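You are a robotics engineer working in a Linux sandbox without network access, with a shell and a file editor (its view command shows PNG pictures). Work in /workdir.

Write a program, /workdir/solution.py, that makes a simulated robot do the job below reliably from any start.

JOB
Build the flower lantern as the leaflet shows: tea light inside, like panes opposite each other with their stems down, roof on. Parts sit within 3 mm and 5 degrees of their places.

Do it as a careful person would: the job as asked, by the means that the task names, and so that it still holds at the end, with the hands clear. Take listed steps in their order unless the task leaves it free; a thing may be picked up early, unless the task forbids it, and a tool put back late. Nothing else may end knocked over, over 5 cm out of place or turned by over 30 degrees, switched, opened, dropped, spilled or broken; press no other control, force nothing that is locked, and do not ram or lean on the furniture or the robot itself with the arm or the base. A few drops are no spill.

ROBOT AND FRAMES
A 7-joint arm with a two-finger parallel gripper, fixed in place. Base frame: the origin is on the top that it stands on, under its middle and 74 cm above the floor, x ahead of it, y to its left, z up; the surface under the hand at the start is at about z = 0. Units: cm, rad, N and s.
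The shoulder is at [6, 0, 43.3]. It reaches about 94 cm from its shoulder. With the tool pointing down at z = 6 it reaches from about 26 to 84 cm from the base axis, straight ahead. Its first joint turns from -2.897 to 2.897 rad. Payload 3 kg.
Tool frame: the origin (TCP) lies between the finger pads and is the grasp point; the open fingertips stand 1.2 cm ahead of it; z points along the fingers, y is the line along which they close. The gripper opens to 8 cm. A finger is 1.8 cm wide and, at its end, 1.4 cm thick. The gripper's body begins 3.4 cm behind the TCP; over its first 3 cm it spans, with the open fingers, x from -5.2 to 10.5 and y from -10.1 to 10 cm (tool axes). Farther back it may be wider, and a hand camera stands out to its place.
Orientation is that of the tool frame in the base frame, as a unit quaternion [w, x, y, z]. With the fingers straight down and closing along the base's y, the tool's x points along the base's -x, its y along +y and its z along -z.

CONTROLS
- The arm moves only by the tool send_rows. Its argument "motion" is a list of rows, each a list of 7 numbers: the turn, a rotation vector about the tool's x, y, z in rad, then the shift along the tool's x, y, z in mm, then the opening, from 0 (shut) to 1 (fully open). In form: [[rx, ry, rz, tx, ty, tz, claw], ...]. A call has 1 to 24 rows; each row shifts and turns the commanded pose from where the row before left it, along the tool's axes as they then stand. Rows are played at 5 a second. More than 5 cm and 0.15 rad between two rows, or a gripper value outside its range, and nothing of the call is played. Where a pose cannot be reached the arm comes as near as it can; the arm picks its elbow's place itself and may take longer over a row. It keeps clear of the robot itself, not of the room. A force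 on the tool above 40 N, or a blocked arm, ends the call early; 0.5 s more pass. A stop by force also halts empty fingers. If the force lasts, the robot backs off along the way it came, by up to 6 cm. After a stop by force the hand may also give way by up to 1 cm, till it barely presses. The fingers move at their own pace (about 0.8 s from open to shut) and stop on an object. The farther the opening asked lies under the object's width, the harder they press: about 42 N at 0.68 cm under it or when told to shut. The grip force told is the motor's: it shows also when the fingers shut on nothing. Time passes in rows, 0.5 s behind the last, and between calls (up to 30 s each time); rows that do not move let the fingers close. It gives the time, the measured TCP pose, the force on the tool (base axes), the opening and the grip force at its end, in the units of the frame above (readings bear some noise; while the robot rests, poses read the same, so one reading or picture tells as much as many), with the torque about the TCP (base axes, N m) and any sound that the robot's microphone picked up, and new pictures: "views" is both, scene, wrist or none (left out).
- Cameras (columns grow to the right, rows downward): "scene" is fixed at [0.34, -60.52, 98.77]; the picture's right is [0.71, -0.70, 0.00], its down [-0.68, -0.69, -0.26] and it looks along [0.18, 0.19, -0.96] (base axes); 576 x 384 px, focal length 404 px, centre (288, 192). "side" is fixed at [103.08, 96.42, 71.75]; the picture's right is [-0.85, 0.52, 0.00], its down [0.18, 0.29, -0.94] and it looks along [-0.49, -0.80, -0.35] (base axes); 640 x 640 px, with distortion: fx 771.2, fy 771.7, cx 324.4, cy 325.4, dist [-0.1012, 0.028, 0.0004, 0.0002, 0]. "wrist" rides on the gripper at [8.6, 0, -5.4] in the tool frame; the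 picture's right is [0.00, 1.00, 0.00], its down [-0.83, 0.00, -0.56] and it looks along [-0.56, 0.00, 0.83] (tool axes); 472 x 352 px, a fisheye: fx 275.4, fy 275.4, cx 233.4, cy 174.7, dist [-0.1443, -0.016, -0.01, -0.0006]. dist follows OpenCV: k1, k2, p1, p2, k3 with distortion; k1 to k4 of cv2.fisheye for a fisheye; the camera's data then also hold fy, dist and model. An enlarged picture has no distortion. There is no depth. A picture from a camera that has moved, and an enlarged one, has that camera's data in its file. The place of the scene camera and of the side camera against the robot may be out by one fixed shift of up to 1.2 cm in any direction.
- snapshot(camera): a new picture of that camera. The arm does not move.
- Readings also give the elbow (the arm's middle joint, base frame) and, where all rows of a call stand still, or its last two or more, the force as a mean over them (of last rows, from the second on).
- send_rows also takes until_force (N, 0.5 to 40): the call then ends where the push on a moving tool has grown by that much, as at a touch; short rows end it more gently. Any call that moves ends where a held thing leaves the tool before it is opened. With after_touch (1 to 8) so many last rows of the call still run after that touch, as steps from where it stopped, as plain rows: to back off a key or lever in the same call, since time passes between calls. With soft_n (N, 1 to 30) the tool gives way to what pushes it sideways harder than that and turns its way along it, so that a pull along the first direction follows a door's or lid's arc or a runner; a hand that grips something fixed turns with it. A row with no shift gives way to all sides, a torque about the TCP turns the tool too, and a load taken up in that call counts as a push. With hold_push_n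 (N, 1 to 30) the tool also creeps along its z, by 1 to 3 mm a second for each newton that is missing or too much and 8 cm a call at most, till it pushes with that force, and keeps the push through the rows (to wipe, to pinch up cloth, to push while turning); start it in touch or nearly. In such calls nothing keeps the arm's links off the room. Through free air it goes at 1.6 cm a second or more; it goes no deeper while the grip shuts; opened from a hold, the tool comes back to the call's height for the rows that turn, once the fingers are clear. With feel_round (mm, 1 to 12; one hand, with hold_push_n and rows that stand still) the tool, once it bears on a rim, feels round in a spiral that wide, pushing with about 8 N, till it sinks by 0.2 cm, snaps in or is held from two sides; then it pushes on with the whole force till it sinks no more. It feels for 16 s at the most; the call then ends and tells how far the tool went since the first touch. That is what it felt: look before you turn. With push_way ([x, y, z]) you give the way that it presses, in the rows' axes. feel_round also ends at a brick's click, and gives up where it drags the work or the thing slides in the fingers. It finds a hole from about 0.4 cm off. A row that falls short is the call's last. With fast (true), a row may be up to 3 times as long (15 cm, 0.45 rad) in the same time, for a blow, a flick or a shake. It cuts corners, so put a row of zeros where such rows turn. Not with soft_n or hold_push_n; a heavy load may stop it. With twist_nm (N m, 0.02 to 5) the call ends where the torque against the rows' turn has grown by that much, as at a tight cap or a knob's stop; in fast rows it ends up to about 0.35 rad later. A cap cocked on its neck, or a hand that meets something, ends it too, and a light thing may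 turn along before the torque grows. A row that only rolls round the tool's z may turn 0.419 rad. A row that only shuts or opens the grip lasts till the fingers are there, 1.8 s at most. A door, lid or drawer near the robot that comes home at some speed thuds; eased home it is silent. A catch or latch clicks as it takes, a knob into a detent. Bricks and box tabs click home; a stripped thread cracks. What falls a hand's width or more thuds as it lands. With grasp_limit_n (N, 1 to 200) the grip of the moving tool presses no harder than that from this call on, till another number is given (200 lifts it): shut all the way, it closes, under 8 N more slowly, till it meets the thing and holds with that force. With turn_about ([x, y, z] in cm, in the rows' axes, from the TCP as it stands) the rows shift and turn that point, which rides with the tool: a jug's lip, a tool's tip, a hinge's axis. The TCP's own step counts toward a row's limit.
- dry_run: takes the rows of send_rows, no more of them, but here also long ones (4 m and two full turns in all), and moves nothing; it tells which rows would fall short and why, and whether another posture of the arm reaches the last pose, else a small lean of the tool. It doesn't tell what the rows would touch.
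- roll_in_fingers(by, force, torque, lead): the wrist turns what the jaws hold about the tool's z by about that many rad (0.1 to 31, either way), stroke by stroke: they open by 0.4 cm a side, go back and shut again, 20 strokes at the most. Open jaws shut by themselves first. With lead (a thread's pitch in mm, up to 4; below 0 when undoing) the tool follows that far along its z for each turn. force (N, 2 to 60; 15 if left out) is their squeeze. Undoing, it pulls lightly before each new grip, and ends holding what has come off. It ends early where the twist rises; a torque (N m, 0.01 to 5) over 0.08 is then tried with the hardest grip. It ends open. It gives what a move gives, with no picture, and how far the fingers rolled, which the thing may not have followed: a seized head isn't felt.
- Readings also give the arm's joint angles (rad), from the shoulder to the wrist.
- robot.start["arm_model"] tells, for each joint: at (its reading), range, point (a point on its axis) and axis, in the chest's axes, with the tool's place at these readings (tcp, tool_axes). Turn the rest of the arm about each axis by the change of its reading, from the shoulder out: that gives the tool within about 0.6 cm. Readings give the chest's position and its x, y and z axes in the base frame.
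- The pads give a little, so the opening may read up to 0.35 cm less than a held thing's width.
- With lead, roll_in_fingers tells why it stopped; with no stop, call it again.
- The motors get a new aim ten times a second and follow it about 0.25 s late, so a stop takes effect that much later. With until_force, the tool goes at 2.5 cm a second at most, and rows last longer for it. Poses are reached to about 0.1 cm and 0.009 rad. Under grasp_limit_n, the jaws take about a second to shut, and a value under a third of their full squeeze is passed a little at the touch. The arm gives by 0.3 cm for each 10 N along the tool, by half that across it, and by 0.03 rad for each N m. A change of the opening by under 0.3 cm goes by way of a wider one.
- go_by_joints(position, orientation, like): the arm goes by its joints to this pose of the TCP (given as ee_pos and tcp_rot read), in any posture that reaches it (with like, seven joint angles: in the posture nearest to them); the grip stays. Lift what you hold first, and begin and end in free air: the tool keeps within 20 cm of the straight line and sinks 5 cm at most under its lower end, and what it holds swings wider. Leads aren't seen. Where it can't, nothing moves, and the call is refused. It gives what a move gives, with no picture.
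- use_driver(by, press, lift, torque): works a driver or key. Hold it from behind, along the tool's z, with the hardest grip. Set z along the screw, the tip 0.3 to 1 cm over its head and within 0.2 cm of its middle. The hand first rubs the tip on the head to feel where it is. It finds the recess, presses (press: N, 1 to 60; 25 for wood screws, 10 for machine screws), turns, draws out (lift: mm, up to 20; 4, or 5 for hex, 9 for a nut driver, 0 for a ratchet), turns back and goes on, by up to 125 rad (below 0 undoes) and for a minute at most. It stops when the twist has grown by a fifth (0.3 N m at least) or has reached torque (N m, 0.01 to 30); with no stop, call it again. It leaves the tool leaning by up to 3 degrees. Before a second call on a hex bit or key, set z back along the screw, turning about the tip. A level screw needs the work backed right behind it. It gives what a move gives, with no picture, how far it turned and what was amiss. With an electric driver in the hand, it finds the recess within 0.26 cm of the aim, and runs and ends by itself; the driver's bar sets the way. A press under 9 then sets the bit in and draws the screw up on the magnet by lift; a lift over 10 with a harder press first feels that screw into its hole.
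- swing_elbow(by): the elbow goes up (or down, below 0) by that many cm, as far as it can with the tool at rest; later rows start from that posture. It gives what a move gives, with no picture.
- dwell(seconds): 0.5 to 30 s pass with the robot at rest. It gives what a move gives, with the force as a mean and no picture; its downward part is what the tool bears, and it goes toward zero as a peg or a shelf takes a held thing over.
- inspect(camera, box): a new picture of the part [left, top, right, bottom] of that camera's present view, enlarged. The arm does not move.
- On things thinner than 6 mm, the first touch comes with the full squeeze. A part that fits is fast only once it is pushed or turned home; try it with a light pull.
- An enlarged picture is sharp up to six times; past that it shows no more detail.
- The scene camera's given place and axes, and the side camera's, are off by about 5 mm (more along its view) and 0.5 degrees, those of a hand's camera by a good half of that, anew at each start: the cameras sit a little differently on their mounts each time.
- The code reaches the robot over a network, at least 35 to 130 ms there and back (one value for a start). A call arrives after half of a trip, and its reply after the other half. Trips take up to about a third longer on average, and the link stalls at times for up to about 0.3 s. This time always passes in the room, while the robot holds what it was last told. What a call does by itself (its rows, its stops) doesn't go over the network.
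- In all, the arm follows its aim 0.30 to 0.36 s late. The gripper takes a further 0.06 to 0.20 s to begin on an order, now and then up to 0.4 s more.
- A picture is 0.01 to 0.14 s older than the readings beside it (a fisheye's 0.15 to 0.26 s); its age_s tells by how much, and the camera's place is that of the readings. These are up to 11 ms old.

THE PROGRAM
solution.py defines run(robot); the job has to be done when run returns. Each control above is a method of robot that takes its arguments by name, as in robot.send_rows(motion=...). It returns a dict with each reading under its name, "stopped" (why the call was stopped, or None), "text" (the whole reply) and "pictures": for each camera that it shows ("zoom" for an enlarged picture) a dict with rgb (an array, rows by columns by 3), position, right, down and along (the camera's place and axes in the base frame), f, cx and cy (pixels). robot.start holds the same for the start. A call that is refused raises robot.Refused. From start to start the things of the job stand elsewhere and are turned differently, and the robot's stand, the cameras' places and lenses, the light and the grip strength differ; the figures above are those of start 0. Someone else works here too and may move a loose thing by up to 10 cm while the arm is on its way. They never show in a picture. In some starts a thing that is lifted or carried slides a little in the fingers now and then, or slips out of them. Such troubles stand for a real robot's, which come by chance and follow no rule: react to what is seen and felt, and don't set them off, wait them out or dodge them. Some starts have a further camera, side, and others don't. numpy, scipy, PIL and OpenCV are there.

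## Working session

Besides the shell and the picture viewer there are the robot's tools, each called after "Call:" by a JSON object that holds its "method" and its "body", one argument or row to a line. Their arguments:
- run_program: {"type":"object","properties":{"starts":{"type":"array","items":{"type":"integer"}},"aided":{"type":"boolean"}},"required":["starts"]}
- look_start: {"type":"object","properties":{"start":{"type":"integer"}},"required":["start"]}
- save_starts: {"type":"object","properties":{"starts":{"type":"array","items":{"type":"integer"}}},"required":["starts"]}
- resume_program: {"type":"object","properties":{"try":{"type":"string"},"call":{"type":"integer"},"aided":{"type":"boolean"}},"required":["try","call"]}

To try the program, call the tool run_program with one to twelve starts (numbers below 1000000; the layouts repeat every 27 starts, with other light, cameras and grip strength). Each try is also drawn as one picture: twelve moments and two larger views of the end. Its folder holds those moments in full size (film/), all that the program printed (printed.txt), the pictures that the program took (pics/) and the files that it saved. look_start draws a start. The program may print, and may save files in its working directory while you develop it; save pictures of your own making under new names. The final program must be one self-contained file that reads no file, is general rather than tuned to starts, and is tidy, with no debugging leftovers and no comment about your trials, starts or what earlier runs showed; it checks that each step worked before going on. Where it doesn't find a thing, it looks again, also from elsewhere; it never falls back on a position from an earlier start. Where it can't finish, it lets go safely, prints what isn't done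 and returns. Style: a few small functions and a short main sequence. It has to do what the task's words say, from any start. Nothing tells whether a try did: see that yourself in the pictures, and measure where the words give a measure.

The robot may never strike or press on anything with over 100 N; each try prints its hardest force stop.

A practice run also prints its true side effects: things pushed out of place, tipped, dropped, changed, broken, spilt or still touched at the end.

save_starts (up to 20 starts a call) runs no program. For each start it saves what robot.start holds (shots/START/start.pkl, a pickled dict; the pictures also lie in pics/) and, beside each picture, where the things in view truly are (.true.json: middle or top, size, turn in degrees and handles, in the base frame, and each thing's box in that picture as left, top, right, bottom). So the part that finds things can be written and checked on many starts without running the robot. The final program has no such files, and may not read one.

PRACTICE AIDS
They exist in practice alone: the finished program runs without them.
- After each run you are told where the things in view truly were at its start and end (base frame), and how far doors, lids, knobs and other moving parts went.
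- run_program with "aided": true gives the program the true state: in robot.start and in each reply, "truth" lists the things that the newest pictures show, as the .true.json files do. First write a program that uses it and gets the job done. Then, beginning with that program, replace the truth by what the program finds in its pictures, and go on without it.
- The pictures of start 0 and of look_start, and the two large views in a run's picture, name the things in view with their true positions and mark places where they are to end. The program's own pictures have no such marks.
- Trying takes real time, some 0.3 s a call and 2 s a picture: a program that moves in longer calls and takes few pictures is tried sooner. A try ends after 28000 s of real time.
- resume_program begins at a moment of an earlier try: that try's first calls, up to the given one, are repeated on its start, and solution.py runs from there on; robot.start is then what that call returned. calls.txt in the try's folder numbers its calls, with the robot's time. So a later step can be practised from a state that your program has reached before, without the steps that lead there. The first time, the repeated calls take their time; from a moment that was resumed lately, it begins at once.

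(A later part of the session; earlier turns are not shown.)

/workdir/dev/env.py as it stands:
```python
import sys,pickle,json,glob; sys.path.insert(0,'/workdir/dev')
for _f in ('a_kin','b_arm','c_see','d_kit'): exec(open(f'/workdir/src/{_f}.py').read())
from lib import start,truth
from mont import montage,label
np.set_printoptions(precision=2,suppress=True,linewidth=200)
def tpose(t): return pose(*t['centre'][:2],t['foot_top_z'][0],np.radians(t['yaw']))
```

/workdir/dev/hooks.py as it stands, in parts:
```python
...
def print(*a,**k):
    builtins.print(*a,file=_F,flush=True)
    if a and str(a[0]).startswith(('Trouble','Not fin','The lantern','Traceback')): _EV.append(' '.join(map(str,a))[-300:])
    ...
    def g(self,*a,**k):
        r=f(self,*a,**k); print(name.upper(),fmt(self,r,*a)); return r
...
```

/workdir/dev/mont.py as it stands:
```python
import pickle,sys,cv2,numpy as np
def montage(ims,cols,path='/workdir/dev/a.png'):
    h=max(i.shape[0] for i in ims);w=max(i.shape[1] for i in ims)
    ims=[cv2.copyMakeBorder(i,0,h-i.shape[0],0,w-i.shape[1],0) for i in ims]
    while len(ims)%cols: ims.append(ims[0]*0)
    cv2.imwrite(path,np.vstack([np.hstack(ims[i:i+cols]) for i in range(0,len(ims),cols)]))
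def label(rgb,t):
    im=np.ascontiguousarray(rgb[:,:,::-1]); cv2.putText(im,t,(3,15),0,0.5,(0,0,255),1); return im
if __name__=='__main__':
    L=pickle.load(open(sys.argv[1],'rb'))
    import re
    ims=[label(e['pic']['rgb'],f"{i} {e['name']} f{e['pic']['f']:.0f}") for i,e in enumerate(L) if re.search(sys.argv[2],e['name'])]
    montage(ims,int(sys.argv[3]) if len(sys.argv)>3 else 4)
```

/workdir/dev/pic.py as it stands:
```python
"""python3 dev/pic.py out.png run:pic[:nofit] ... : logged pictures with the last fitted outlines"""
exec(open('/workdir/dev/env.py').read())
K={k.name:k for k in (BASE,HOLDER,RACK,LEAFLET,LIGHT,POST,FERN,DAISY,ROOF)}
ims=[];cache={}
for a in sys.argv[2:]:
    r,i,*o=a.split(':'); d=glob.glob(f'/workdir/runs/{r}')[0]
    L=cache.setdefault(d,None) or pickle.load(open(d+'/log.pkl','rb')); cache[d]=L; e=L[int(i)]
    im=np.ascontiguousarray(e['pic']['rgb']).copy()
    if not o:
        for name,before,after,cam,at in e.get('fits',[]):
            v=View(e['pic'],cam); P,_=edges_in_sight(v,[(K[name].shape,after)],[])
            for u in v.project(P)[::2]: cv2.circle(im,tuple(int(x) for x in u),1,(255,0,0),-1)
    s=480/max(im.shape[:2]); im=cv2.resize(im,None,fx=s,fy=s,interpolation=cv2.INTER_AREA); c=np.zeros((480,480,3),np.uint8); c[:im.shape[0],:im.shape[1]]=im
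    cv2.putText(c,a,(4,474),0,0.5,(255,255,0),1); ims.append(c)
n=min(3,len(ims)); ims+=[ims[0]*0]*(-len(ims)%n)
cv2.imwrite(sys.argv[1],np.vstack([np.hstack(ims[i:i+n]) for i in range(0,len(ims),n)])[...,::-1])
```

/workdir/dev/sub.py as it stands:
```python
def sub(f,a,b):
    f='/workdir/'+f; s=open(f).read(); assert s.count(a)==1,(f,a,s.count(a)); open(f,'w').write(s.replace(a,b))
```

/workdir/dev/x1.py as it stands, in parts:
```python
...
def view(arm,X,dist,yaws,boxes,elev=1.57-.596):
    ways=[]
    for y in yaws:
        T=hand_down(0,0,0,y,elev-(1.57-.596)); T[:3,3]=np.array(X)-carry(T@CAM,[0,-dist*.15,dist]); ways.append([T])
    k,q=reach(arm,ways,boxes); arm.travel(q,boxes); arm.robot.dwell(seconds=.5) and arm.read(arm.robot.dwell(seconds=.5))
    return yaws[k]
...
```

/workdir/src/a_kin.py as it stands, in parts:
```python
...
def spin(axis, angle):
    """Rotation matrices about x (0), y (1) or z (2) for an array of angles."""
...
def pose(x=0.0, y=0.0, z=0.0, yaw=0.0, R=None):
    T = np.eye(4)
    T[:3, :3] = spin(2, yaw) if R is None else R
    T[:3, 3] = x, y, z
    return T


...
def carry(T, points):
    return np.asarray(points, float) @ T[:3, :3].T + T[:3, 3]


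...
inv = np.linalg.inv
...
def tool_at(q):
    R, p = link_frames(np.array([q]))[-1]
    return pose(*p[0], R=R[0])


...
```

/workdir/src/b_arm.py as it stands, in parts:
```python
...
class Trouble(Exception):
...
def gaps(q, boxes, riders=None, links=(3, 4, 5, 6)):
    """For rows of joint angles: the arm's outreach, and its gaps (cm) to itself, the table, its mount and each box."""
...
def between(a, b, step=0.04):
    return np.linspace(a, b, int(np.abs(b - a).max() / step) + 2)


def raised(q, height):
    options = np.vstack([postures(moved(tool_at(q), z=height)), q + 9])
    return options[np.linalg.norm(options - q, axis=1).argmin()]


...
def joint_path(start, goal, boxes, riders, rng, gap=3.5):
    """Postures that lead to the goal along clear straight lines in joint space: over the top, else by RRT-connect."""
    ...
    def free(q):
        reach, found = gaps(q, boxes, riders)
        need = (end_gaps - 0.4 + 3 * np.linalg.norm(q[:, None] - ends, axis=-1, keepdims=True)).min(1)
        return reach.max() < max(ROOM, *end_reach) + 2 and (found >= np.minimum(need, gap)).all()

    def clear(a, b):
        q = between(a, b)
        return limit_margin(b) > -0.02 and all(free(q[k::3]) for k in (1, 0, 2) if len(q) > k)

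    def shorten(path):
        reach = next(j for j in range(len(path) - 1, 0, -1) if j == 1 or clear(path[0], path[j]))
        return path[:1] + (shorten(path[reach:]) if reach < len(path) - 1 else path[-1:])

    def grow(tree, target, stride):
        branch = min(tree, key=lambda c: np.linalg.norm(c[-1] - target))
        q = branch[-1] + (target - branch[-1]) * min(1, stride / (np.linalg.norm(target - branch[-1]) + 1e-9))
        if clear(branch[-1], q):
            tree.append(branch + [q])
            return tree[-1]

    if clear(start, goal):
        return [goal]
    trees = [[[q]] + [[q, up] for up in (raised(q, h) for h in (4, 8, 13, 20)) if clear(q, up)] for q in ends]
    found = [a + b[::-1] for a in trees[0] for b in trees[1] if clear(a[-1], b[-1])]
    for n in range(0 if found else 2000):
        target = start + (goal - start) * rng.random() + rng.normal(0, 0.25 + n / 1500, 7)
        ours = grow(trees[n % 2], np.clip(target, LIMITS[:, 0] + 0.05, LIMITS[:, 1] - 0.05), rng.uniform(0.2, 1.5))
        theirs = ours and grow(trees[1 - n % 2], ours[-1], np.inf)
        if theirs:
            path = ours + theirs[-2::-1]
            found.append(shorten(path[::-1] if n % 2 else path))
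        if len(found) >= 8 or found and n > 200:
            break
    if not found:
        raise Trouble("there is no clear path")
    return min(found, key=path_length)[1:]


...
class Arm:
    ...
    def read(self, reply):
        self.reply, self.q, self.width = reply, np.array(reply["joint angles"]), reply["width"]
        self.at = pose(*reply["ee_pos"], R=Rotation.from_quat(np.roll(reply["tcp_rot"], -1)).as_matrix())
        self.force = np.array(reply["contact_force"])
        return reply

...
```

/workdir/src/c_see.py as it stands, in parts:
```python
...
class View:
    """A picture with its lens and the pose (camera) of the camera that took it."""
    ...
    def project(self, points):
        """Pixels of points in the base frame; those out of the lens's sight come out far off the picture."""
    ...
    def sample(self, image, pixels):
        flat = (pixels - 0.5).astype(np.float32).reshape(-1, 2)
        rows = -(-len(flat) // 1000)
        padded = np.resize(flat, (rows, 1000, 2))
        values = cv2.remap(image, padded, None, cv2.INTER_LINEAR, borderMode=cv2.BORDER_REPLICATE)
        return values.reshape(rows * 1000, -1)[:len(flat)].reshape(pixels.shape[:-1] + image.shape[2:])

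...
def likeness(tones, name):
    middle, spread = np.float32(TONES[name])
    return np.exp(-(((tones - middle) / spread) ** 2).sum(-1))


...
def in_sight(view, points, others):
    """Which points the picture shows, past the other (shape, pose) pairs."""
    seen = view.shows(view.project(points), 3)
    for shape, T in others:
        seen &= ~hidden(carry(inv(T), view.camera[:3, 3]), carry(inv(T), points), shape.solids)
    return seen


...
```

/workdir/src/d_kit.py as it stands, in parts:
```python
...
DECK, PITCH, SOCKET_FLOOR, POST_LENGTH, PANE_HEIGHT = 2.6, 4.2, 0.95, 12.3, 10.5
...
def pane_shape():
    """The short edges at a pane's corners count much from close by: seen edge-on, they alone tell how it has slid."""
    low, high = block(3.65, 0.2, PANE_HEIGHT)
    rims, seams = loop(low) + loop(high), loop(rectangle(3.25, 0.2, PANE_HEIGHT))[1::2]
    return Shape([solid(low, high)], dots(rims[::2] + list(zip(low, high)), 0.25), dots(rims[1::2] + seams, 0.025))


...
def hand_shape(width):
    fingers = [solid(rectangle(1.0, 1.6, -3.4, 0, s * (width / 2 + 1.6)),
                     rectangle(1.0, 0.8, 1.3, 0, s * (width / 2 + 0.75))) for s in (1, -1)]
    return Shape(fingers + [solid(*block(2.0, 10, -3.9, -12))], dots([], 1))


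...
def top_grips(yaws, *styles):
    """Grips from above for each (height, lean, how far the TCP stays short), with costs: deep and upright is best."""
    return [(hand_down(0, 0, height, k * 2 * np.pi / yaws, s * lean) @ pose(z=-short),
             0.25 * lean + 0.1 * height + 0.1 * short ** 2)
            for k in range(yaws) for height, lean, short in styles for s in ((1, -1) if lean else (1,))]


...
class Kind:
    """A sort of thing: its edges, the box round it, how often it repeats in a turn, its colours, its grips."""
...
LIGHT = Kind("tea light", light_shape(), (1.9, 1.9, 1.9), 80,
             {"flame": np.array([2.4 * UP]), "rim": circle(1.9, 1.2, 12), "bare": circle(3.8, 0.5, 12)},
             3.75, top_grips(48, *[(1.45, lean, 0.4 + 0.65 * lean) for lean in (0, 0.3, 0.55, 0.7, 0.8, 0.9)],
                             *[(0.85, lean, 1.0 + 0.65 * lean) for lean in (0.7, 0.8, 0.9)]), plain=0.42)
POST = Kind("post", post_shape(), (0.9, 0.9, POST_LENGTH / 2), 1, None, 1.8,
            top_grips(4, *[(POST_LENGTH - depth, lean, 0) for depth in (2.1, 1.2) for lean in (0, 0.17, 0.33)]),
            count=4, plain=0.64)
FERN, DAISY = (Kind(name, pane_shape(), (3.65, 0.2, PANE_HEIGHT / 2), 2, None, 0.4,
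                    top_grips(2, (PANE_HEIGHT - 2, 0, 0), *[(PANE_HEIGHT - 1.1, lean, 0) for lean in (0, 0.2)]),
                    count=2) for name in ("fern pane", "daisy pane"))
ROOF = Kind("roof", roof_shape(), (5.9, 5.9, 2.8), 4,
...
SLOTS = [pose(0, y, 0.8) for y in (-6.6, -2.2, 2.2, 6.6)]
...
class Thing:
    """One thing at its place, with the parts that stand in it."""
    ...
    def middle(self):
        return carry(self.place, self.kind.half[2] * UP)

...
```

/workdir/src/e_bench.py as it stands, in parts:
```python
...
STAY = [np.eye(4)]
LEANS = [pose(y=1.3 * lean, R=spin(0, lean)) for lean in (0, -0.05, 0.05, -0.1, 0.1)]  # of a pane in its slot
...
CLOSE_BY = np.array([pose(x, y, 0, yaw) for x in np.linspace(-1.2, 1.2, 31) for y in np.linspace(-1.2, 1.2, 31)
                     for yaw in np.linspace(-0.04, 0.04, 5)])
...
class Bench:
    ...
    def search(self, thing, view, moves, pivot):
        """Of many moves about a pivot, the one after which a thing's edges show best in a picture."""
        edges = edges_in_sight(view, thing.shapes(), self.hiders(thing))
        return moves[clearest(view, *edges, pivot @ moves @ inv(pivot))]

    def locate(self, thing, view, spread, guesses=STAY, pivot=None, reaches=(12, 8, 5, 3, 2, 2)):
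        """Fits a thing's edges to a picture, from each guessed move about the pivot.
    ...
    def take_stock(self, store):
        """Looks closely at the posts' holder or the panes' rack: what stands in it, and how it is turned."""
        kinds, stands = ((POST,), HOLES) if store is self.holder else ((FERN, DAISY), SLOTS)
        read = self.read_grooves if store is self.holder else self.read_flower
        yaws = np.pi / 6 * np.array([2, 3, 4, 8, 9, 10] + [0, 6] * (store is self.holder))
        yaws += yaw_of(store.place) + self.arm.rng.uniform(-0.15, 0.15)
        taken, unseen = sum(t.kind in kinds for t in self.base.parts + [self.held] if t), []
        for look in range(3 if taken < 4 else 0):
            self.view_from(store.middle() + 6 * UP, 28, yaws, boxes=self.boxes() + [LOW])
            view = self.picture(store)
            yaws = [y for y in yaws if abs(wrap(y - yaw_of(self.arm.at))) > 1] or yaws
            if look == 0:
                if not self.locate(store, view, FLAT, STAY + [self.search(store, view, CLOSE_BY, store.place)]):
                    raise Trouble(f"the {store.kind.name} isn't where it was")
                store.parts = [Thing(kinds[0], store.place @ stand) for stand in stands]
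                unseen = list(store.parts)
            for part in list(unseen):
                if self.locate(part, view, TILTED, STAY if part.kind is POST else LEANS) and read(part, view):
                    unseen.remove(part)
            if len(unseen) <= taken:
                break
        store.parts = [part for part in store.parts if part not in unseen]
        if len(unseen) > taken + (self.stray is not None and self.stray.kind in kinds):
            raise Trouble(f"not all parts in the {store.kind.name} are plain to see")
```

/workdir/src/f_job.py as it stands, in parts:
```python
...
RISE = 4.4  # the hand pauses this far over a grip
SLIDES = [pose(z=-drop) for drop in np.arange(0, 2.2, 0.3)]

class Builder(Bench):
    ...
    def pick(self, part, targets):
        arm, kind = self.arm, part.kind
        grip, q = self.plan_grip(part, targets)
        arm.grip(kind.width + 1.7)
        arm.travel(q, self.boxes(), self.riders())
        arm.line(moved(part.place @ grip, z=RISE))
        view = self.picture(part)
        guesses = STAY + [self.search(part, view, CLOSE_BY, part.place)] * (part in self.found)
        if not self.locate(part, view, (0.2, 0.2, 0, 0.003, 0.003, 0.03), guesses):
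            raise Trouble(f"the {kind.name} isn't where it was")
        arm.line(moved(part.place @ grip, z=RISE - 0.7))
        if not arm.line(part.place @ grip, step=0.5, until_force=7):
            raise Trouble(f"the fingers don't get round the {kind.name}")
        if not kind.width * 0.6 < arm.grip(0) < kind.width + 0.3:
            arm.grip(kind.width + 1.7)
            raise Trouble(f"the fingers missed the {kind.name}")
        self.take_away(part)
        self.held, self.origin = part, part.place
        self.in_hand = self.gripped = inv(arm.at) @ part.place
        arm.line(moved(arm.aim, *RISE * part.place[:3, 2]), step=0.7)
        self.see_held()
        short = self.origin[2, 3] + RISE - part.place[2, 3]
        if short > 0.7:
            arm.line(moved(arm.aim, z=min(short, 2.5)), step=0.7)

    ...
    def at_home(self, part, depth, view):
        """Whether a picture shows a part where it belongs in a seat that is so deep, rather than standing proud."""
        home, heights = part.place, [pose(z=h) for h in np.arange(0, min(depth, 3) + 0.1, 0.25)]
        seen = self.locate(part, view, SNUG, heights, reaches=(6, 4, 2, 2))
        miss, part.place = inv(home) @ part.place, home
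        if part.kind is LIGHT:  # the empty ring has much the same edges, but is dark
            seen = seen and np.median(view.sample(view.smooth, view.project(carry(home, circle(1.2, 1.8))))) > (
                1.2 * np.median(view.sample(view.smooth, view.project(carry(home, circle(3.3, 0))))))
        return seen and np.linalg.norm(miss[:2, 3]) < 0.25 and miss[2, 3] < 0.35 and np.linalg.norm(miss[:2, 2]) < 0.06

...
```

```bash
cd /workdir && grep -n "LOC at_home fern pane ok" runs/020_start41503/log.txt | cut -c1-200; awk '/PLAN_GRIP daisy/{n++} n==2' runs/020_start41503/log.txt | head -42 | cut -c1-170; python3 - <<'E'
import re
l=[x for x in open('/workdir/runs/020_start41503/log.txt') if 'at_home fern pane ok' in x][0]
print(re.search(r'pic \[(\d+)',l).group(1))
E
```

```text
543:LOC at_home fern pane ok 0.70 pic [113] f835 [ 44.2 -33.4   7.9] d [-0.    0.02  0.  ] [-0.001 -0.     0.001] ERR [-2.15 10.06  7.65] yaw -21.6 tilt 90
569:LOC at_home fern pane ok 0.80 pic [118] f485 [ 40.8 -25.7   8.3] d [0.08 0.01 0.47] [-0.001  0.003  0.004] ERR [-0.15 -0.04  0.42] yaw -0.4 tilt 0
575:LOC at_home fern pane ok 0.98 pic [119] f956 [ 40.9 -25.7   7.9] d [ 0.   -0.04  0.  ] [-0.001  0.001  0.005] ERR [-0.09  0.05 -0.05] yaw -0.3 tilt 0
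PLAN_GRIP daisy pane h 8.5 lean 0.00 q [-0.38  0.71  0.21  1.88 -0.25  0.58 -3.01]
   440 send 591.2 [46.39, -27.92, 16.03] F [0.  0.  0.2] T [-0.04, 0.0, -0.01] w 2.07 0.1  
   441 go_b 592.4 [46.4, -27.91, 20.02] F [ 0.4  0.2 -0.6] T [0.03, 0.02, 0.0] w 2.07 0.1 q [-0.57  0.26 -0.03  2.43  0.02  0.46 -2.58] dq 0.02  
   442 go_b 594.1 [68.03, -10.62, 13.67] F [-0.5  0.2  0.7] T [0.04, -0.02, -0.02] w 2.07 0.0 q [-0.38  0.71  0.21  1.87 -0.25  0.59 -3.  ] dq 0.01  
   443 send 595.2 [68.03, -10.65, 13.68] F [-0.2  0.1  0.3] T [0.0, 0.02, 0.01] w 2.07 0.0  
LOC pick daisy pane ok 0.85 pic [125] f463 [ 68.  -10.7   6. ] d [0.   0.01 0.  ] [-0.    -0.    -0.005] ERR [ 0.03  0.04 -0.05] yaw -0.4 tilt 0
   445 send 596.9 [68.08, -10.73, 13.02] F [ 0.2  0.4 -0.5] T [0.02, -0.04, -0.02] w 2.07 0.2  
   446 send 599.4 [68.05, -10.66, 9.29] F [ 0.3 -0.4  0.7] T [0.03, 0.0, 0.03] w 2.07 0.1  
   447 send 600.8 [68.05, -10.66, 9.3] F [ 0.  -0.2  0.2] T [-0.04, 0.0, 0.04] w 0.35 32.0  
   448 send 603.1 [68.06, -10.59, 13.82] F [-1.1 -0.5 -1.3] T [-0.03, 0.02, 0.0] w 0.28 32.6  
LOC see_held daisy pane ok 0.68 pic [126] f310 [ 68.2 -10.6   8.4] d [ 0.32 -0.01 -2.13] [-0.001 -0.021 -0.003] ERR [ 0.04 -0.03  0.54] yaw 0.3 tilt 0
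   450 send 604.7 [68.07, -10.69, 15.75] F [-0.4 -0.3 -0.4] T [-0.01, 0.04, 0.0] w 0.28 32.4  
   451 go_b 606.0 [68.07, -10.75, 19.76] F [-0.1  0.4 -1.4] T [0.01, -0.02, 0.0] w 0.28 32.0 q [-0.43  0.59  0.26  1.9  -0.23  0.68 -3.02] dq 0.01  
   452 go_b 608.6 [54.62, -21.52, 24.24] F [ 0.4 -0.2 -0.7] T [0.04, 0.04, -0.02] w 0.31 32.0 q [-1.5   0.59  1.05  2.17 -0.44  0.85 -2.63] dq 0.01  
   453 go_b 611.2 [38.65, -31.13, 35.06] F [-0.6  0.2 -1.2] T [-0.02, 0.04, 0.01] w 0.31 31.9 q [-2.57  0.62  1.85  2.44 -0.69  1.03 -2.22] dq 0.02  
   454 go_b 612.6 [38.72, -31.13, 27.06] F [-0.1  0.2 -1.6] T [-0.01, 0.02, 0.0] w 0.31 31.7 q [-2.35  0.5   1.54  2.5  -0.72  0.79 -2.22] dq 0.02  
   455 dwel 613.6 [38.68, -31.14, 27.05] F [-0.1 -0.  -0.6] T [0.04, -0.02, -0.01] w 0.31 32.3  
LOC see_held daisy pane ok 0.69 pic [127] f310 [ 38.8 -31.3  21.6] d [ 0.42 -0.02 -2.17] [-0.002 -0.015  0.   ] ERR [ 0.07 -0.22  0.72] yaw 0.5 tilt 1
LOC put base ok 0.86 pic [128] f496 [ 42.6 -29.6   1.6] d [-0.02 -0.02  0.  ] [0. 0. 0.] ERR [-0.04 -0.01 -0.05] yaw -0.5 tilt 0
   458 send 616.0 [38.59, -30.97, 24.6] F [-0.6  0.2  0.1] T [0.04, 0.01, -0.01] w 0.31 32.0 stopped in row 7: the force on the tool changed by as much a 
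LOWER False daisy pane [-0.02  0.02 11.32] yaw 0.0 up [-0.    -0.001]
   459 send 617.3 [38.56, -30.98, 25.62] F [ 0.   0.1 -0.9] T [0.01, 0.02, -0.03] w 0.31 31.8  
LOC see_held daisy pane ok 0.70 pic [129] f310 [ 38.7 -31.2  20.2] d [ 0.41 -0.02 -2.17] [-0.003 -0.013  0.   ] ERR [ 0.06 -0.19  0.79] yaw 0.5 tilt 1
LOC put base ok 0.83 pic [130] f463 [ 42.6 -29.6   1.6] d [-0.01  0.01  0.  ] [ 0.  0. -0.] ERR [-0.05 -0.   -0.05] yaw -0.5 tilt 0
   462 send 619.0 [38.62, -30.96, 24.59] F [-0.3 -0.6  1.8] T [0.08, 0.04, -0.02] w 0.31 32.2  
   463 send 620.1 [38.56, -31.0, 24.6] F [0.2 0.  3.2] T [0.07, 0.05, -0.02] w 0.31 32.1  
   464 send 621.7 [38.51, -31.06, 24.33] F [ 0.3  0.1 -1.1] T [0.02, 0.02, -0.02] w 0.31 31.5 stopped in row 5: the force on the tool changed by as much a 
LOWER False daisy pane [ 0.05 -0.06 11.05] yaw 0.0 up [-0.    -0.001]
   465 send 623.0 [38.53, -31.04, 25.4] F [-0.6  0.  -0.9] T [0.0, -0.01, -0.01] w 0.31 31.8  
LOC see_held daisy pane ok 0.64 pic [131] f310 [ 38.5 -31.   22.2] d [0.04 0.02 0.  ] [ 0.002 -0.005  0.001] ERR [ 0.13 -0.28  2.85] yaw 0.6 tilt 5
LOC put base ok 0.84 pic [132] f457 [ 42.6 -29.6   1.6] d [ 0.05 -0.03  0.  ] [ 0.     0.    -0.001] ERR [ 0.01 -0.01 -0.05] yaw -0.6 tilt 0
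   468 send 624.7 [38.58, -31.18, 24.19] F [-0.7 -0.6 -0.7] T [-0.02, -0.06, 0.0] w 0.32 32.0 stopped in row 4: the force on the tool changed by as much a 
LOWER False daisy pane [-0.24 -0.04 13.09] yaw 0.1 up [ 0.008 -0.006]
   469 send 626.0 [38.59, -31.16, 25.26] F [-0.3  0.5 -0.6] T [0.01, -0.01, 0.0] w 0.32 32.1  
LOC see_held daisy pane ok 0.66 pic [133] f310 [ 38.6 -31.1  22. ] d [0.06 0.   0.  ] [ 0.002 -0.005 -0.01 ] ERR [ 0.18 -0.52  2.81] yaw -0.0 tilt 8
LOC put base ok 0.84 pic [134] f456 [ 42.6 -29.6   1.6] d [-0.02 -0.    0.  ] [0. 0. 0.] ERR [-0.01 -0.02 -0.05] yaw -0.5 tilt 0
   472 send 627.7 [38.71, -31.09, 24.1] F [ 0.2  0.2 -0.7] T [0.01, 0.02, -0.01] w 0.32 31.8 stopped in row 5: the force on the tool changed by as much a 
LOWER False daisy pane [-0.09 -0.06 13.  ] yaw -0.5 up [0.    0.003]
   473 send 629.0 [38.72, -31.16, 25.17] F [-0.3  0.7 -1.1] T [-0.04, -0.01, 0.03] w 0.32 31.7  
LOC see_held daisy pane ok 0.57 pic [135] f310 [ 38.7 -31.2  21.9] d [ 0.03 -0.06 -0.  ] [-0.004 -0.002 -0.011] ERR [ 0.27 -0.56  2.82] yaw -0.1 tilt 9
LOC put base ok 0.82 pic [136] f460 [ 42.6 -29.6   1.6] d [-0.02  0.03  0.  ] [0. 0. 0.] ERR [-0.04 -0.   -0.05] yaw -0.5 tilt 0
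   476 send 630.6 [38.63, -31.25, 24.04] F [-0.2 -0.6 -0.7] T [-0.01, -0.04, -0.01] w 0.32 31.7 stopped in row 4: the force on the tool changed by as much a 
113
```

```bash
cd /workdir && python3 dev/pic.py pics/a1.png 020_start41503:113 020_start41503:118 020_start41503:126 020_start42518:78 020_start41503:131 020_start41503:119; cat > dev/rimcol.py <<'E'
exec(open('/workdir/dev/env.py').read())
import sys
R=[]
for d in sys.argv[1:]:
    L=pickle.load(open(d+'/log.pkl','rb'))
    import re
    for l in open(d+'/log.txt'):
        m=re.match(r'LOC at_home \w+ pane (ok|NO) (\S+) pic \[(\d*)\].*?ERR \[(.*?)\]',l)
        if not m: continue
        e=L[int(m.group(3))]; f=e['fits'][0]; v=View(e['pic'],f[3]); true=np.linalg.norm(np.array(m.group(4).split(),float))<1
        P=carry(f[1],[(x,0,10.4) for x in np.linspace(-3,3,25)]); P=P[in_sight(v,P,[(hand_shape(e['width']),f[4])])]
        t=v.sample(v.tones,v.project(P))
        R.append((true,likeness(t,'copper').mean(),float(m.group(2)),*np.median(t,0)[:3],len(P)))
R=np.array(R); T=R[R[:,0]==1]; F=R[R[:,0]==0]
print(len(T),T[T[:,1].argsort()][:6,1:],np.median(T,0),'\nfalse',len(F),F[F[:,1].argsort()][-6:,1:])
E
python3 dev/rimcol.py runs/018_* runs/019_* runs/020_*
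```

```text
Traceback (most recent call last):
  File "/workdir/dev/rimcol.py", line 12, in <module>
    t=v.sample(v.tones,v.project(P))
  File "<string>", line 39, in sample
cv2.error: OpenCV(4.12.0) /io/opencv/modules/imgproc/src/imgwarp.cpp:1703: error: (-215:Assertion failed) !_map1.empty() in function 'remap'
```

View /workdir/pics/a1.png

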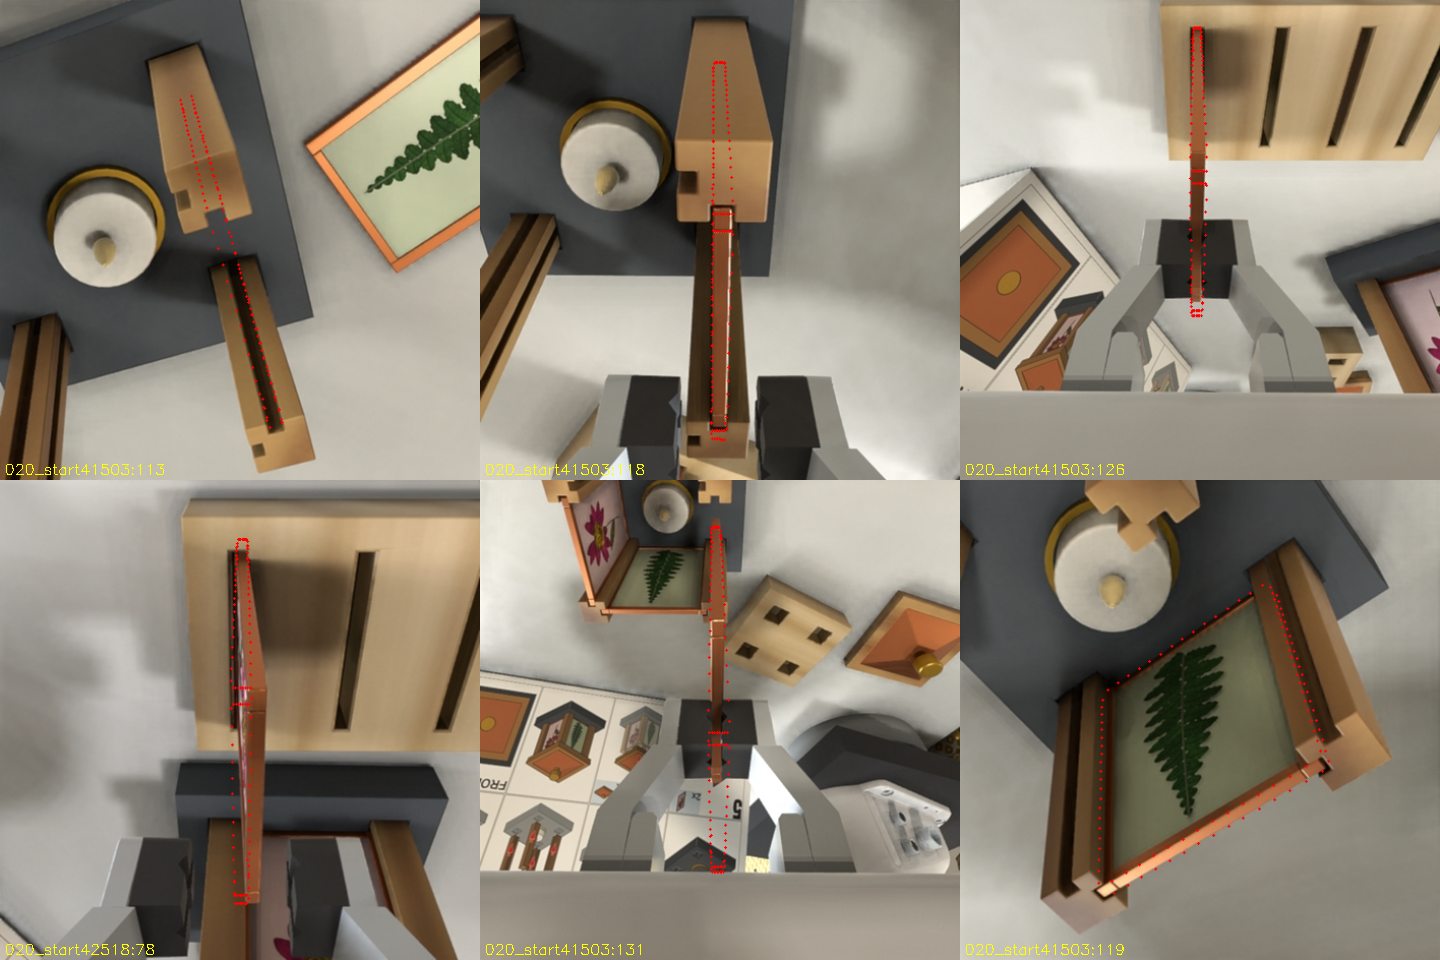

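```bash
cd /workdir && sed -i 's/^        t=v.sample/        if not len(P): continue\n        t=v.sample/' dev/rimcol.py && python3 dev/rimcol.py runs/018_* runs/019_* runs/020_*; cat > dev/slidetest.py <<'E'
exec(open('/workdir/dev/env.py').read())
for f in ('e_bench','f_job'): exec(open(f'/workdir/src/{f}.py').read())
L=pickle.load(open('runs/020_start41503/log.pkl','rb'))
class B(Bench):
    def __init__(s): pass
    def hiders(s,t): return [(hand_shape(0.3),s.at)]
b=B()
for i in (53,126,127,129,131):
    f=L[i]['fits'][0]; v=View(L[i]['pic'],f[3]); b.at=f[4]; g=inv(f[4])@f[1]
    tr=min(L[i]['truth'],key=lambda t:np.linalg.norm(t['centre']-carry(f[1],[0,0,5.25])))
    print(i,end=' ')
    for dz in np.arange(0,3.3,0.3):
        p=Thing(FERN,f[1]); b.locate(p,v,(0.15,0.05,0.1,0.01,0.03,0.02),[g@pose(z=-dz)@inv(g)],f[4])
        print('%.2f(%.1f)'%(p.share,(p.middle()-tr['centre'])[2]),end=' ')
    print()
E
python3 dev/slidetest.py
```

```text
103 [[ 0.09  0.74  0.41  0.18  0.19 25.  ]
 [ 0.09  0.79  0.39  0.08  0.16 25.  ]
 [ 0.13  0.76  0.2   0.11  0.19 25.  ]
 [ 0.13  0.78  0.43  0.29  0.24 25.  ]
 [ 0.14  0.86  0.18  0.21  0.22 25.  ]
 [ 0.15  0.75  0.23  0.08  0.17 25.  ]] [ 1.    0.69  0.8  -0.81  0.52  0.46 25.  ] 
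false 15 [[ 0.09  0.25 -0.93 -0.02 -0.06 25.  ]
 [ 0.1   0.25 -0.9  -0.03 -0.05 25.  ]
 [ 0.1   0.26 -0.95 -0.03 -0.05 25.  ]
 [ 0.1   0.22 -0.1  -0.05  0.14 25.  ]
 [ 0.12  0.23 -0.2  -0.05  0.14 25.  ]
 [ 0.13  0.23 -0.12 -0.05  0.14 25.  ]]
53 0.54(2.3) 0.55(2.3) 0.50(2.3) 0.48(2.3) 0.56(1.2) 0.59(0.8) 0.59(0.5) 0.73(0.2) 0.75(-0.1) 0.64(-0.4) 0.67(-0.6) 
126 0.57(2.7) 0.55(2.7) 0.62(2.0) 0.57(1.8) 0.55(2.7) 0.62(1.2) 0.61(0.9) 0.67(0.5) 0.79(0.2) 0.84(-0.0) 0.77(-0.3) 
127 0.58(2.9) 0.54(2.9) 0.57(2.3) 0.58(2.0) 0.56(2.9) 0.67(1.3) 0.68(1.0) 0.68(0.8) 0.69(0.5) 0.80(0.1) 0.93(-0.1) 
129 0.61(3.0) 0.50(3.0) 0.61(2.3) 0.55(3.0) 0.62(1.7) 0.61(1.5) 0.62(1.2) 0.64(0.8) 0.71(0.5) 0.78(0.3) 0.87(-0.0) 
131 0.64(2.9) 0.61(2.5) 0.60(2.2) 0.50(2.9) 0.59(1.7) 0.65(1.4) 0.60(1.1) 0.62(0.8) 0.61(0.4) 0.64(0.2) 0.71(-0.2) 
```

```bash
cd /workdir && ls -lt dev | head -40 | awk '{print $5,$9}' | tr '\n' ';'; grep -l "joint_path\|travel" dev/*.py
```

```text
 ;713 slidetest.py;849 rimcol.py;874 slides.py;893 leantest.py;128 sub.py;861 wall.py;1486 mosaic.py;137 mkdrop.sh;1283 drops.py;785 far.py;1124 far2.py;726 mountchk.py;1297 cal.py;2525 hooks.py;3294 bench.py;1806 meas.py;2758 prof.py;7052400 cases.pkl;2954 cases.py;775 blur.py;57867 solution_016.py;1202 sum.py;1248 off2.py;1087 pic.py;1778 off.py;276 only_survey.py;802 t14.py;2015 t12.py;100 mk.sh;779 t13.py;461 t11.py;1892 t10.py;2112396 a.png;561 t9.py;1787 t8.py;731 t7.py;355 env.py;1769528 b.png;789 t6.py;dev/drops.py
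dev/solution_016.py
dev/x1.py
dev/x2.py
```

```bash
cd /workdir && ls -d runs/*start* | awk -F start '$2%27==22' ; python3 - <<'E'
exec(open('/workdir/dev/env.py').read())
import os
K=pickle.load(open('dev/layouts.pkl','rb'))
for d in sorted(glob.glob('runs/0*_start*')):
    if int(d.split('start')[1])%27==22 and os.path.exists(d+'/log.pkl'):
        for e in pickle.load(open(d+'/log.pkl','rb'))[:30]:
            for t in e.get('truth') or []:
                if t['name'] in('lantern leaflet','pane holder') and not any(u['name']==t['name'] for u in K[22]): K[22].append(t)
print(len(K[22]))
if len(K[22])<14: K[22]=K[21]
pickle.dump(K,open('dev/layouts.pkl','wb'))
E
git -C /workdir status 2>/dev/null | head -1; grep -c "" src/*.py; grep -n "LEANS" src/*.py
```

```text
12
src/a_kin.py:182
src/b_arm.py:179
src/c_see.py:243
src/d_kit.py:175
src/e_bench.py:250
src/f_job.py:219
src/e_bench.py:12:LEANS = [pose(y=1.3 * lean, R=spin(0, lean)) for lean in (0, -0.05, 0.05, -0.1, 0.1)]  # of a pane in its slot
src/e_bench.py:244:                if self.locate(part, view, TILTED, STAY if part.kind is POST else LEANS) and read(part, view):
```

```bash
cd /workdir && time python3 dev/dry.py 1
```

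```text
fails [(13, 'put6'), (20, 'put6'), (23, 'put6')]
len mean 51.2 q99 116.9 max 182.7; cpu mean 0.18 max 5.3
outreach {0: 82, 1: 80, 2: 80, 3: 86, 4: 95, 5: 74, 6: 80, 7: 75, 8: 79, 9: 72, 10: 69, 11: 72, 12: 74, 13: 69, 14: 86, 15: 75, 16: 88, 17: 72, 18: 82, 19: 84, 20: 89, 21: 81, 22: 81, 23: 75, 24: 84, 25: 89, 26: 78}
real	3m37.326s
user	6m44.784s
sys	0m0.438s
```

```bash
cd /workdir && cat > dev/failchk.py <<'E'
exec(open('/workdir/dev/env.py').read())
for i,tag,a,b,boxes,riders in pickle.load(open('dev/fails.pkl','rb')):
    r,g=gaps(np.array([a,b]),boxes,riders); print(i,tag,a,b,r,g.min(1),g.argmin(1))
    for q in (a,b):
        for h in (4,8,13,20):
            up=raised(q,h); r,g=gaps(between(q,up),boxes,riders); print('   h',h,'dq %.2f'%np.linalg.norm(up-q),'reach %.1f'%r.max(),'gap',g.min(1)[[0,len(g)//4,len(g)//2,-1]],g.argmin(1)[[0,len(g)//2,-1]])
E
python3 dev/failchk.py
```

```text
13 put6 [ 0.66  0.48 -0.06  2.22 -0.1   0.63 -0.37] [-0.92 -1.35  1.4   2.83  1.21  1.57 -0.67] [64.91 43.54] [1.8  2.81] [17  9]
   h 4 dq 0.13 reach 64.9 gap [1.8  3.13 3.19 3.19] [17 19 19]
   h 8 dq 0.26 reach 65.1 gap [1.8  3.19 3.19 3.88] [17 19 19]
   h 13 dq 0.44 reach 65.3 gap [1.8  3.14 3.24 7.59] [17 19 19]
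   h 20 dq 0.80 reach 66.1 gap [ 1.8   2.16  4.49 14.09] [17 18 19]
   h 4 dq 0.20 reach 43.6 gap [2.81 3.79 4.56 4.09] [9 3 3]
   h 8 dq 0.38 reach 43.9 gap [2.81 4.6  4.17 3.38] [9 3 0]
   h 13 dq 0.59 reach 44.4 gap [2.81 4.67 4.1  3.01] [9 3 3]
   h 20 dq 0.85 reach 45.4 gap [2.81 4.65 4.06 2.78] [9 3 3]
20 put6 [-1.06  0.7   0.58  2.07 -0.7   0.58 -3.06] [-2.17  0.64  1.47  2.5  -0.94  0.83 -3.01] [74.14 61.03] [1.8  2.81] [16  7]
   h 4 dq 0.16 reach 74.2 gap [1.8  3.16 3.18 3.21] [16 17 17]
   h 8 dq 0.33 reach 74.4 gap [1.8  3.1  3.05 3.9 ] [16 17 17]
   h 13 dq 0.54 reach 74.7 gap [1.8  2.78 3.37 7.6 ] [16 17 17]
   h 20 dq 0.82 reach 75.3 gap [ 1.8   1.96  4.78 13.45] [16 17  7]
   h 4 dq 0.26 reach 61.1 gap [2.81 3.63 5.24 6.8 ] [ 7 10  7]
   h 8 dq 0.45 reach 61.3 gap [ 2.81  4.69  6.66 10.8 ] [7 7 7]
   h 13 dq 0.66 reach 61.7 gap [ 2.81  5.67  8.82 14.52] [7 7 0]
   h 20 dq 0.91 reach 62.6 gap [ 2.81  7.32 12.53 17.4 ] [7 7 0]
23 put6 [-0.65  0.59  0.43  2.18 -0.53  0.47 -3.07] [-1.58 -1.07  1.4   2.88  1.27  1.13 -3.37] [72.03 47.26] [1.8  2.81] [16  8]
   h 4 dq 0.17 reach 72.1 gap [1.8  3.11 3.11 3.13] [16 17 17]
   h 8 dq 0.35 reach 72.3 gap [1.8  3.02 2.96 3.83] [16 17 17]
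   h 13 dq 0.56 reach 72.6 gap [1.8  2.69 2.77 7.56] [16 17 17]
   h 20 dq 0.82 reach 73.3 gap [ 1.8   1.92  4.54 14.08] [16 17 17]
   h 4 dq 0.26 reach 47.3 gap [2.81 3.61 5.22 6.8 ] [8 9 8]
   h 8 dq 0.45 reach 47.6 gap [2.81 4.72 6.7  8.39] [8 9 0]
   h 13 dq 0.67 reach 48.2 gap [ 2.81  6.07  8.77 10.92] [8 0 0]
   h 20 dq 0.94 reach 49.4 gap [ 2.81  6.51 10.84 11.74] [8 0 0]
```

```bash
cd /workdir && python3 - <<'E'
exec(open('dev/sub.py').read())
sub('src/b_arm.py','''        need = (end_gaps - 0.4 + 3 * np.linalg.norm(q[:, None] - ends, axis=-1, keepdims=True)).min(1)
''','''        away = np.linalg.norm(q[:, None] - ends, axis=-1, keepdims=True)
        need = np.minimum(end_gaps - 0.4 + 3 * away, gap - 1 + away).min(1)
''')
sub('src/b_arm.py','''    def grow(tree, target, stride):''','''    def ladder(q):
        tree = [[q]]
        for height in (4, 4, 5, 7):
            up = raised(tree[-1][-1], height)
            tree += [tree[-1] + [up]] * bool(clear(tree[-1][-1], up))
        return tree

    def grow(tree, target, stride):''')
sub('src/b_arm.py','''    trees = [[[q]] + [[q, up] for up in (raised(q, h) for h in (4, 8, 13, 20)) if clear(q, up)] for q in ends]
''','''    trees = ladder(start), ladder(goal)
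''')
sub('src/b_arm.py','''    return min(found, key=path_length)[1:]''','''    return shorten(min(found, key=path_length))[1:]''')

# slides, leans, edge-on grooves
sub('src/f_job.py','''np.arange(0, 2.2, 0.3)]''','''np.arange(0, 3.1, 0.3)]''')
sub('src/d_kit.py','''FERN, DAISY = (Kind(name, pane_shape(), (3.65, 0.2, PANE_HEIGHT / 2), 2, None, 0.4,
                    top_grips(2, (PANE_HEIGHT - 2, 0, 0), *[(PANE_HEIGHT - 1.1, lean, 0) for lean in (0, 0.2)]),
                    count=2) for name in ("fern pane", "daisy pane"))''','''PANES = FERN, DAISY = [Kind(name, pane_shape(), (3.65, 0.2, PANE_HEIGHT / 2), 2, None, 0.4,
                            top_grips(2, (PANE_HEIGHT - 2, 0, 0), *[(PANE_HEIGHT - 1.1, lean, 0) for lean in (0, 0.2)]),
                            count=2) for name in ("fern pane", "daisy pane")]''')
sub('src/e_bench.py','''LEANS = [pose(y=1.3 * lean, R=spin(0, lean)) for lean in (0, -0.05, 0.05, -0.1, 0.1)]  # of a pane in its slot
''','''LEANS = [pose(y=0.045 * k, R=spin(0, 0.035 * k)) for k in (0, -1, 1, -2, 2, -3, 3)]  # of a pane in its slot
''')
sub('src/e_bench.py','''STAY if part.kind is POST else LEANS)''','''LEANS if part.kind in PANES else STAY)''')
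sub('src/e_bench.py','''else ((FERN, DAISY), SLOTS)''','''else (PANES, SLOTS)''')
sub('src/f_job.py','''        guesses = STAY + [self.search(part, view, CLOSE_BY, part.place)] * (part in self.found)
''','''        guesses = LEANS if kind in PANES else STAY
        if part in self.found:
            guesses = STAY + [self.search(part, view, CLOSE_BY, part.place)]
''')
sub('src/f_job.py','''        if part.kind is LIGHT:  # the empty''','''        if part.kind in PANES:  # seen edge-on from afar, the empty grooves have much the same edges
            _, aside, above = (inv(home) @ view.camera)[:3, 3]
            seen = seen and (abs(aside) > 4 or above < 22)
        if part.kind is LIGHT:  # the empty''')
E
python3 - <<'E'
exec(open('/workdir/dev/env.py').read())
import time
for i,tag,a,b,boxes,riders in pickle.load(open('dev/fails.pkl','rb')):
    t=time.time(); p=joint_path(a,b,boxes,riders,np.random.default_rng(0)); print(i,[tool_at(q)[:3,3].round() for q in [a]+p],round(time.time()-t,1))
E
sed -n '/def pick/,/def lower/p' src/f_job.py
```

```text
13 [array([48., 28., 15.]), array([48., 28., 28.]), array([39., 19., 31.]), array([33.,  9., 26.])] 0.6
20 [array([ 58., -25.,  14.]), array([ 58., -25.,  22.]), array([ 58., -25.,  27.]), array([ 42., -26.,  29.]), array([ 42., -26.,  25.])] 0.2
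23 [array([ 60., -10.,  14.]), array([ 60., -10.,  18.]), array([ 34., -14.,  25.])] 0.2
    def pick(self, part, targets):
        arm, kind = self.arm, part.kind
        grip, q = self.plan_grip(part, targets)
        arm.grip(kind.width + 1.7)
        arm.travel(q, self.boxes(), self.riders())
        arm.line(moved(part.place @ grip, z=RISE))
        view = self.picture(part)
        guesses = LEANS if kind in PANES else STAY
        if part in self.found:
            guesses = STAY + [self.search(part, view, CLOSE_BY, part.place)]
        if not self.locate(part, view, (0.2, 0.2, 0, 0.003, 0.003, 0.03), guesses):
            raise Trouble(f"the {kind.name} isn't where it was")
        arm.line(moved(part.place @ grip, z=RISE - 0.7))
        if not arm.line(part.place @ grip, step=0.5, until_force=7):
            raise Trouble(f"the fingers don't get round the {kind.name}")
        if not kind.width * 0.6 < arm.grip(0) < kind.width + 0.3:
            arm.grip(kind.width + 1.7)
            raise Trouble(f"the fingers missed the {kind.name}")
        self.take_away(part)
        self.held, self.origin = part, part.place
        self.in_hand = self.gripped = inv(arm.at) @ part.place
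        arm.line(moved(arm.aim, *RISE * part.place[:3, 2]), step=0.7)
        self.see_held()
        short = self.origin[2, 3] + RISE - part.place[2, 3]
        if short > 0.7:
            arm.line(moved(arm.aim, z=min(short, 2.5)), step=0.7)

    def lower(self, T, depth):
```

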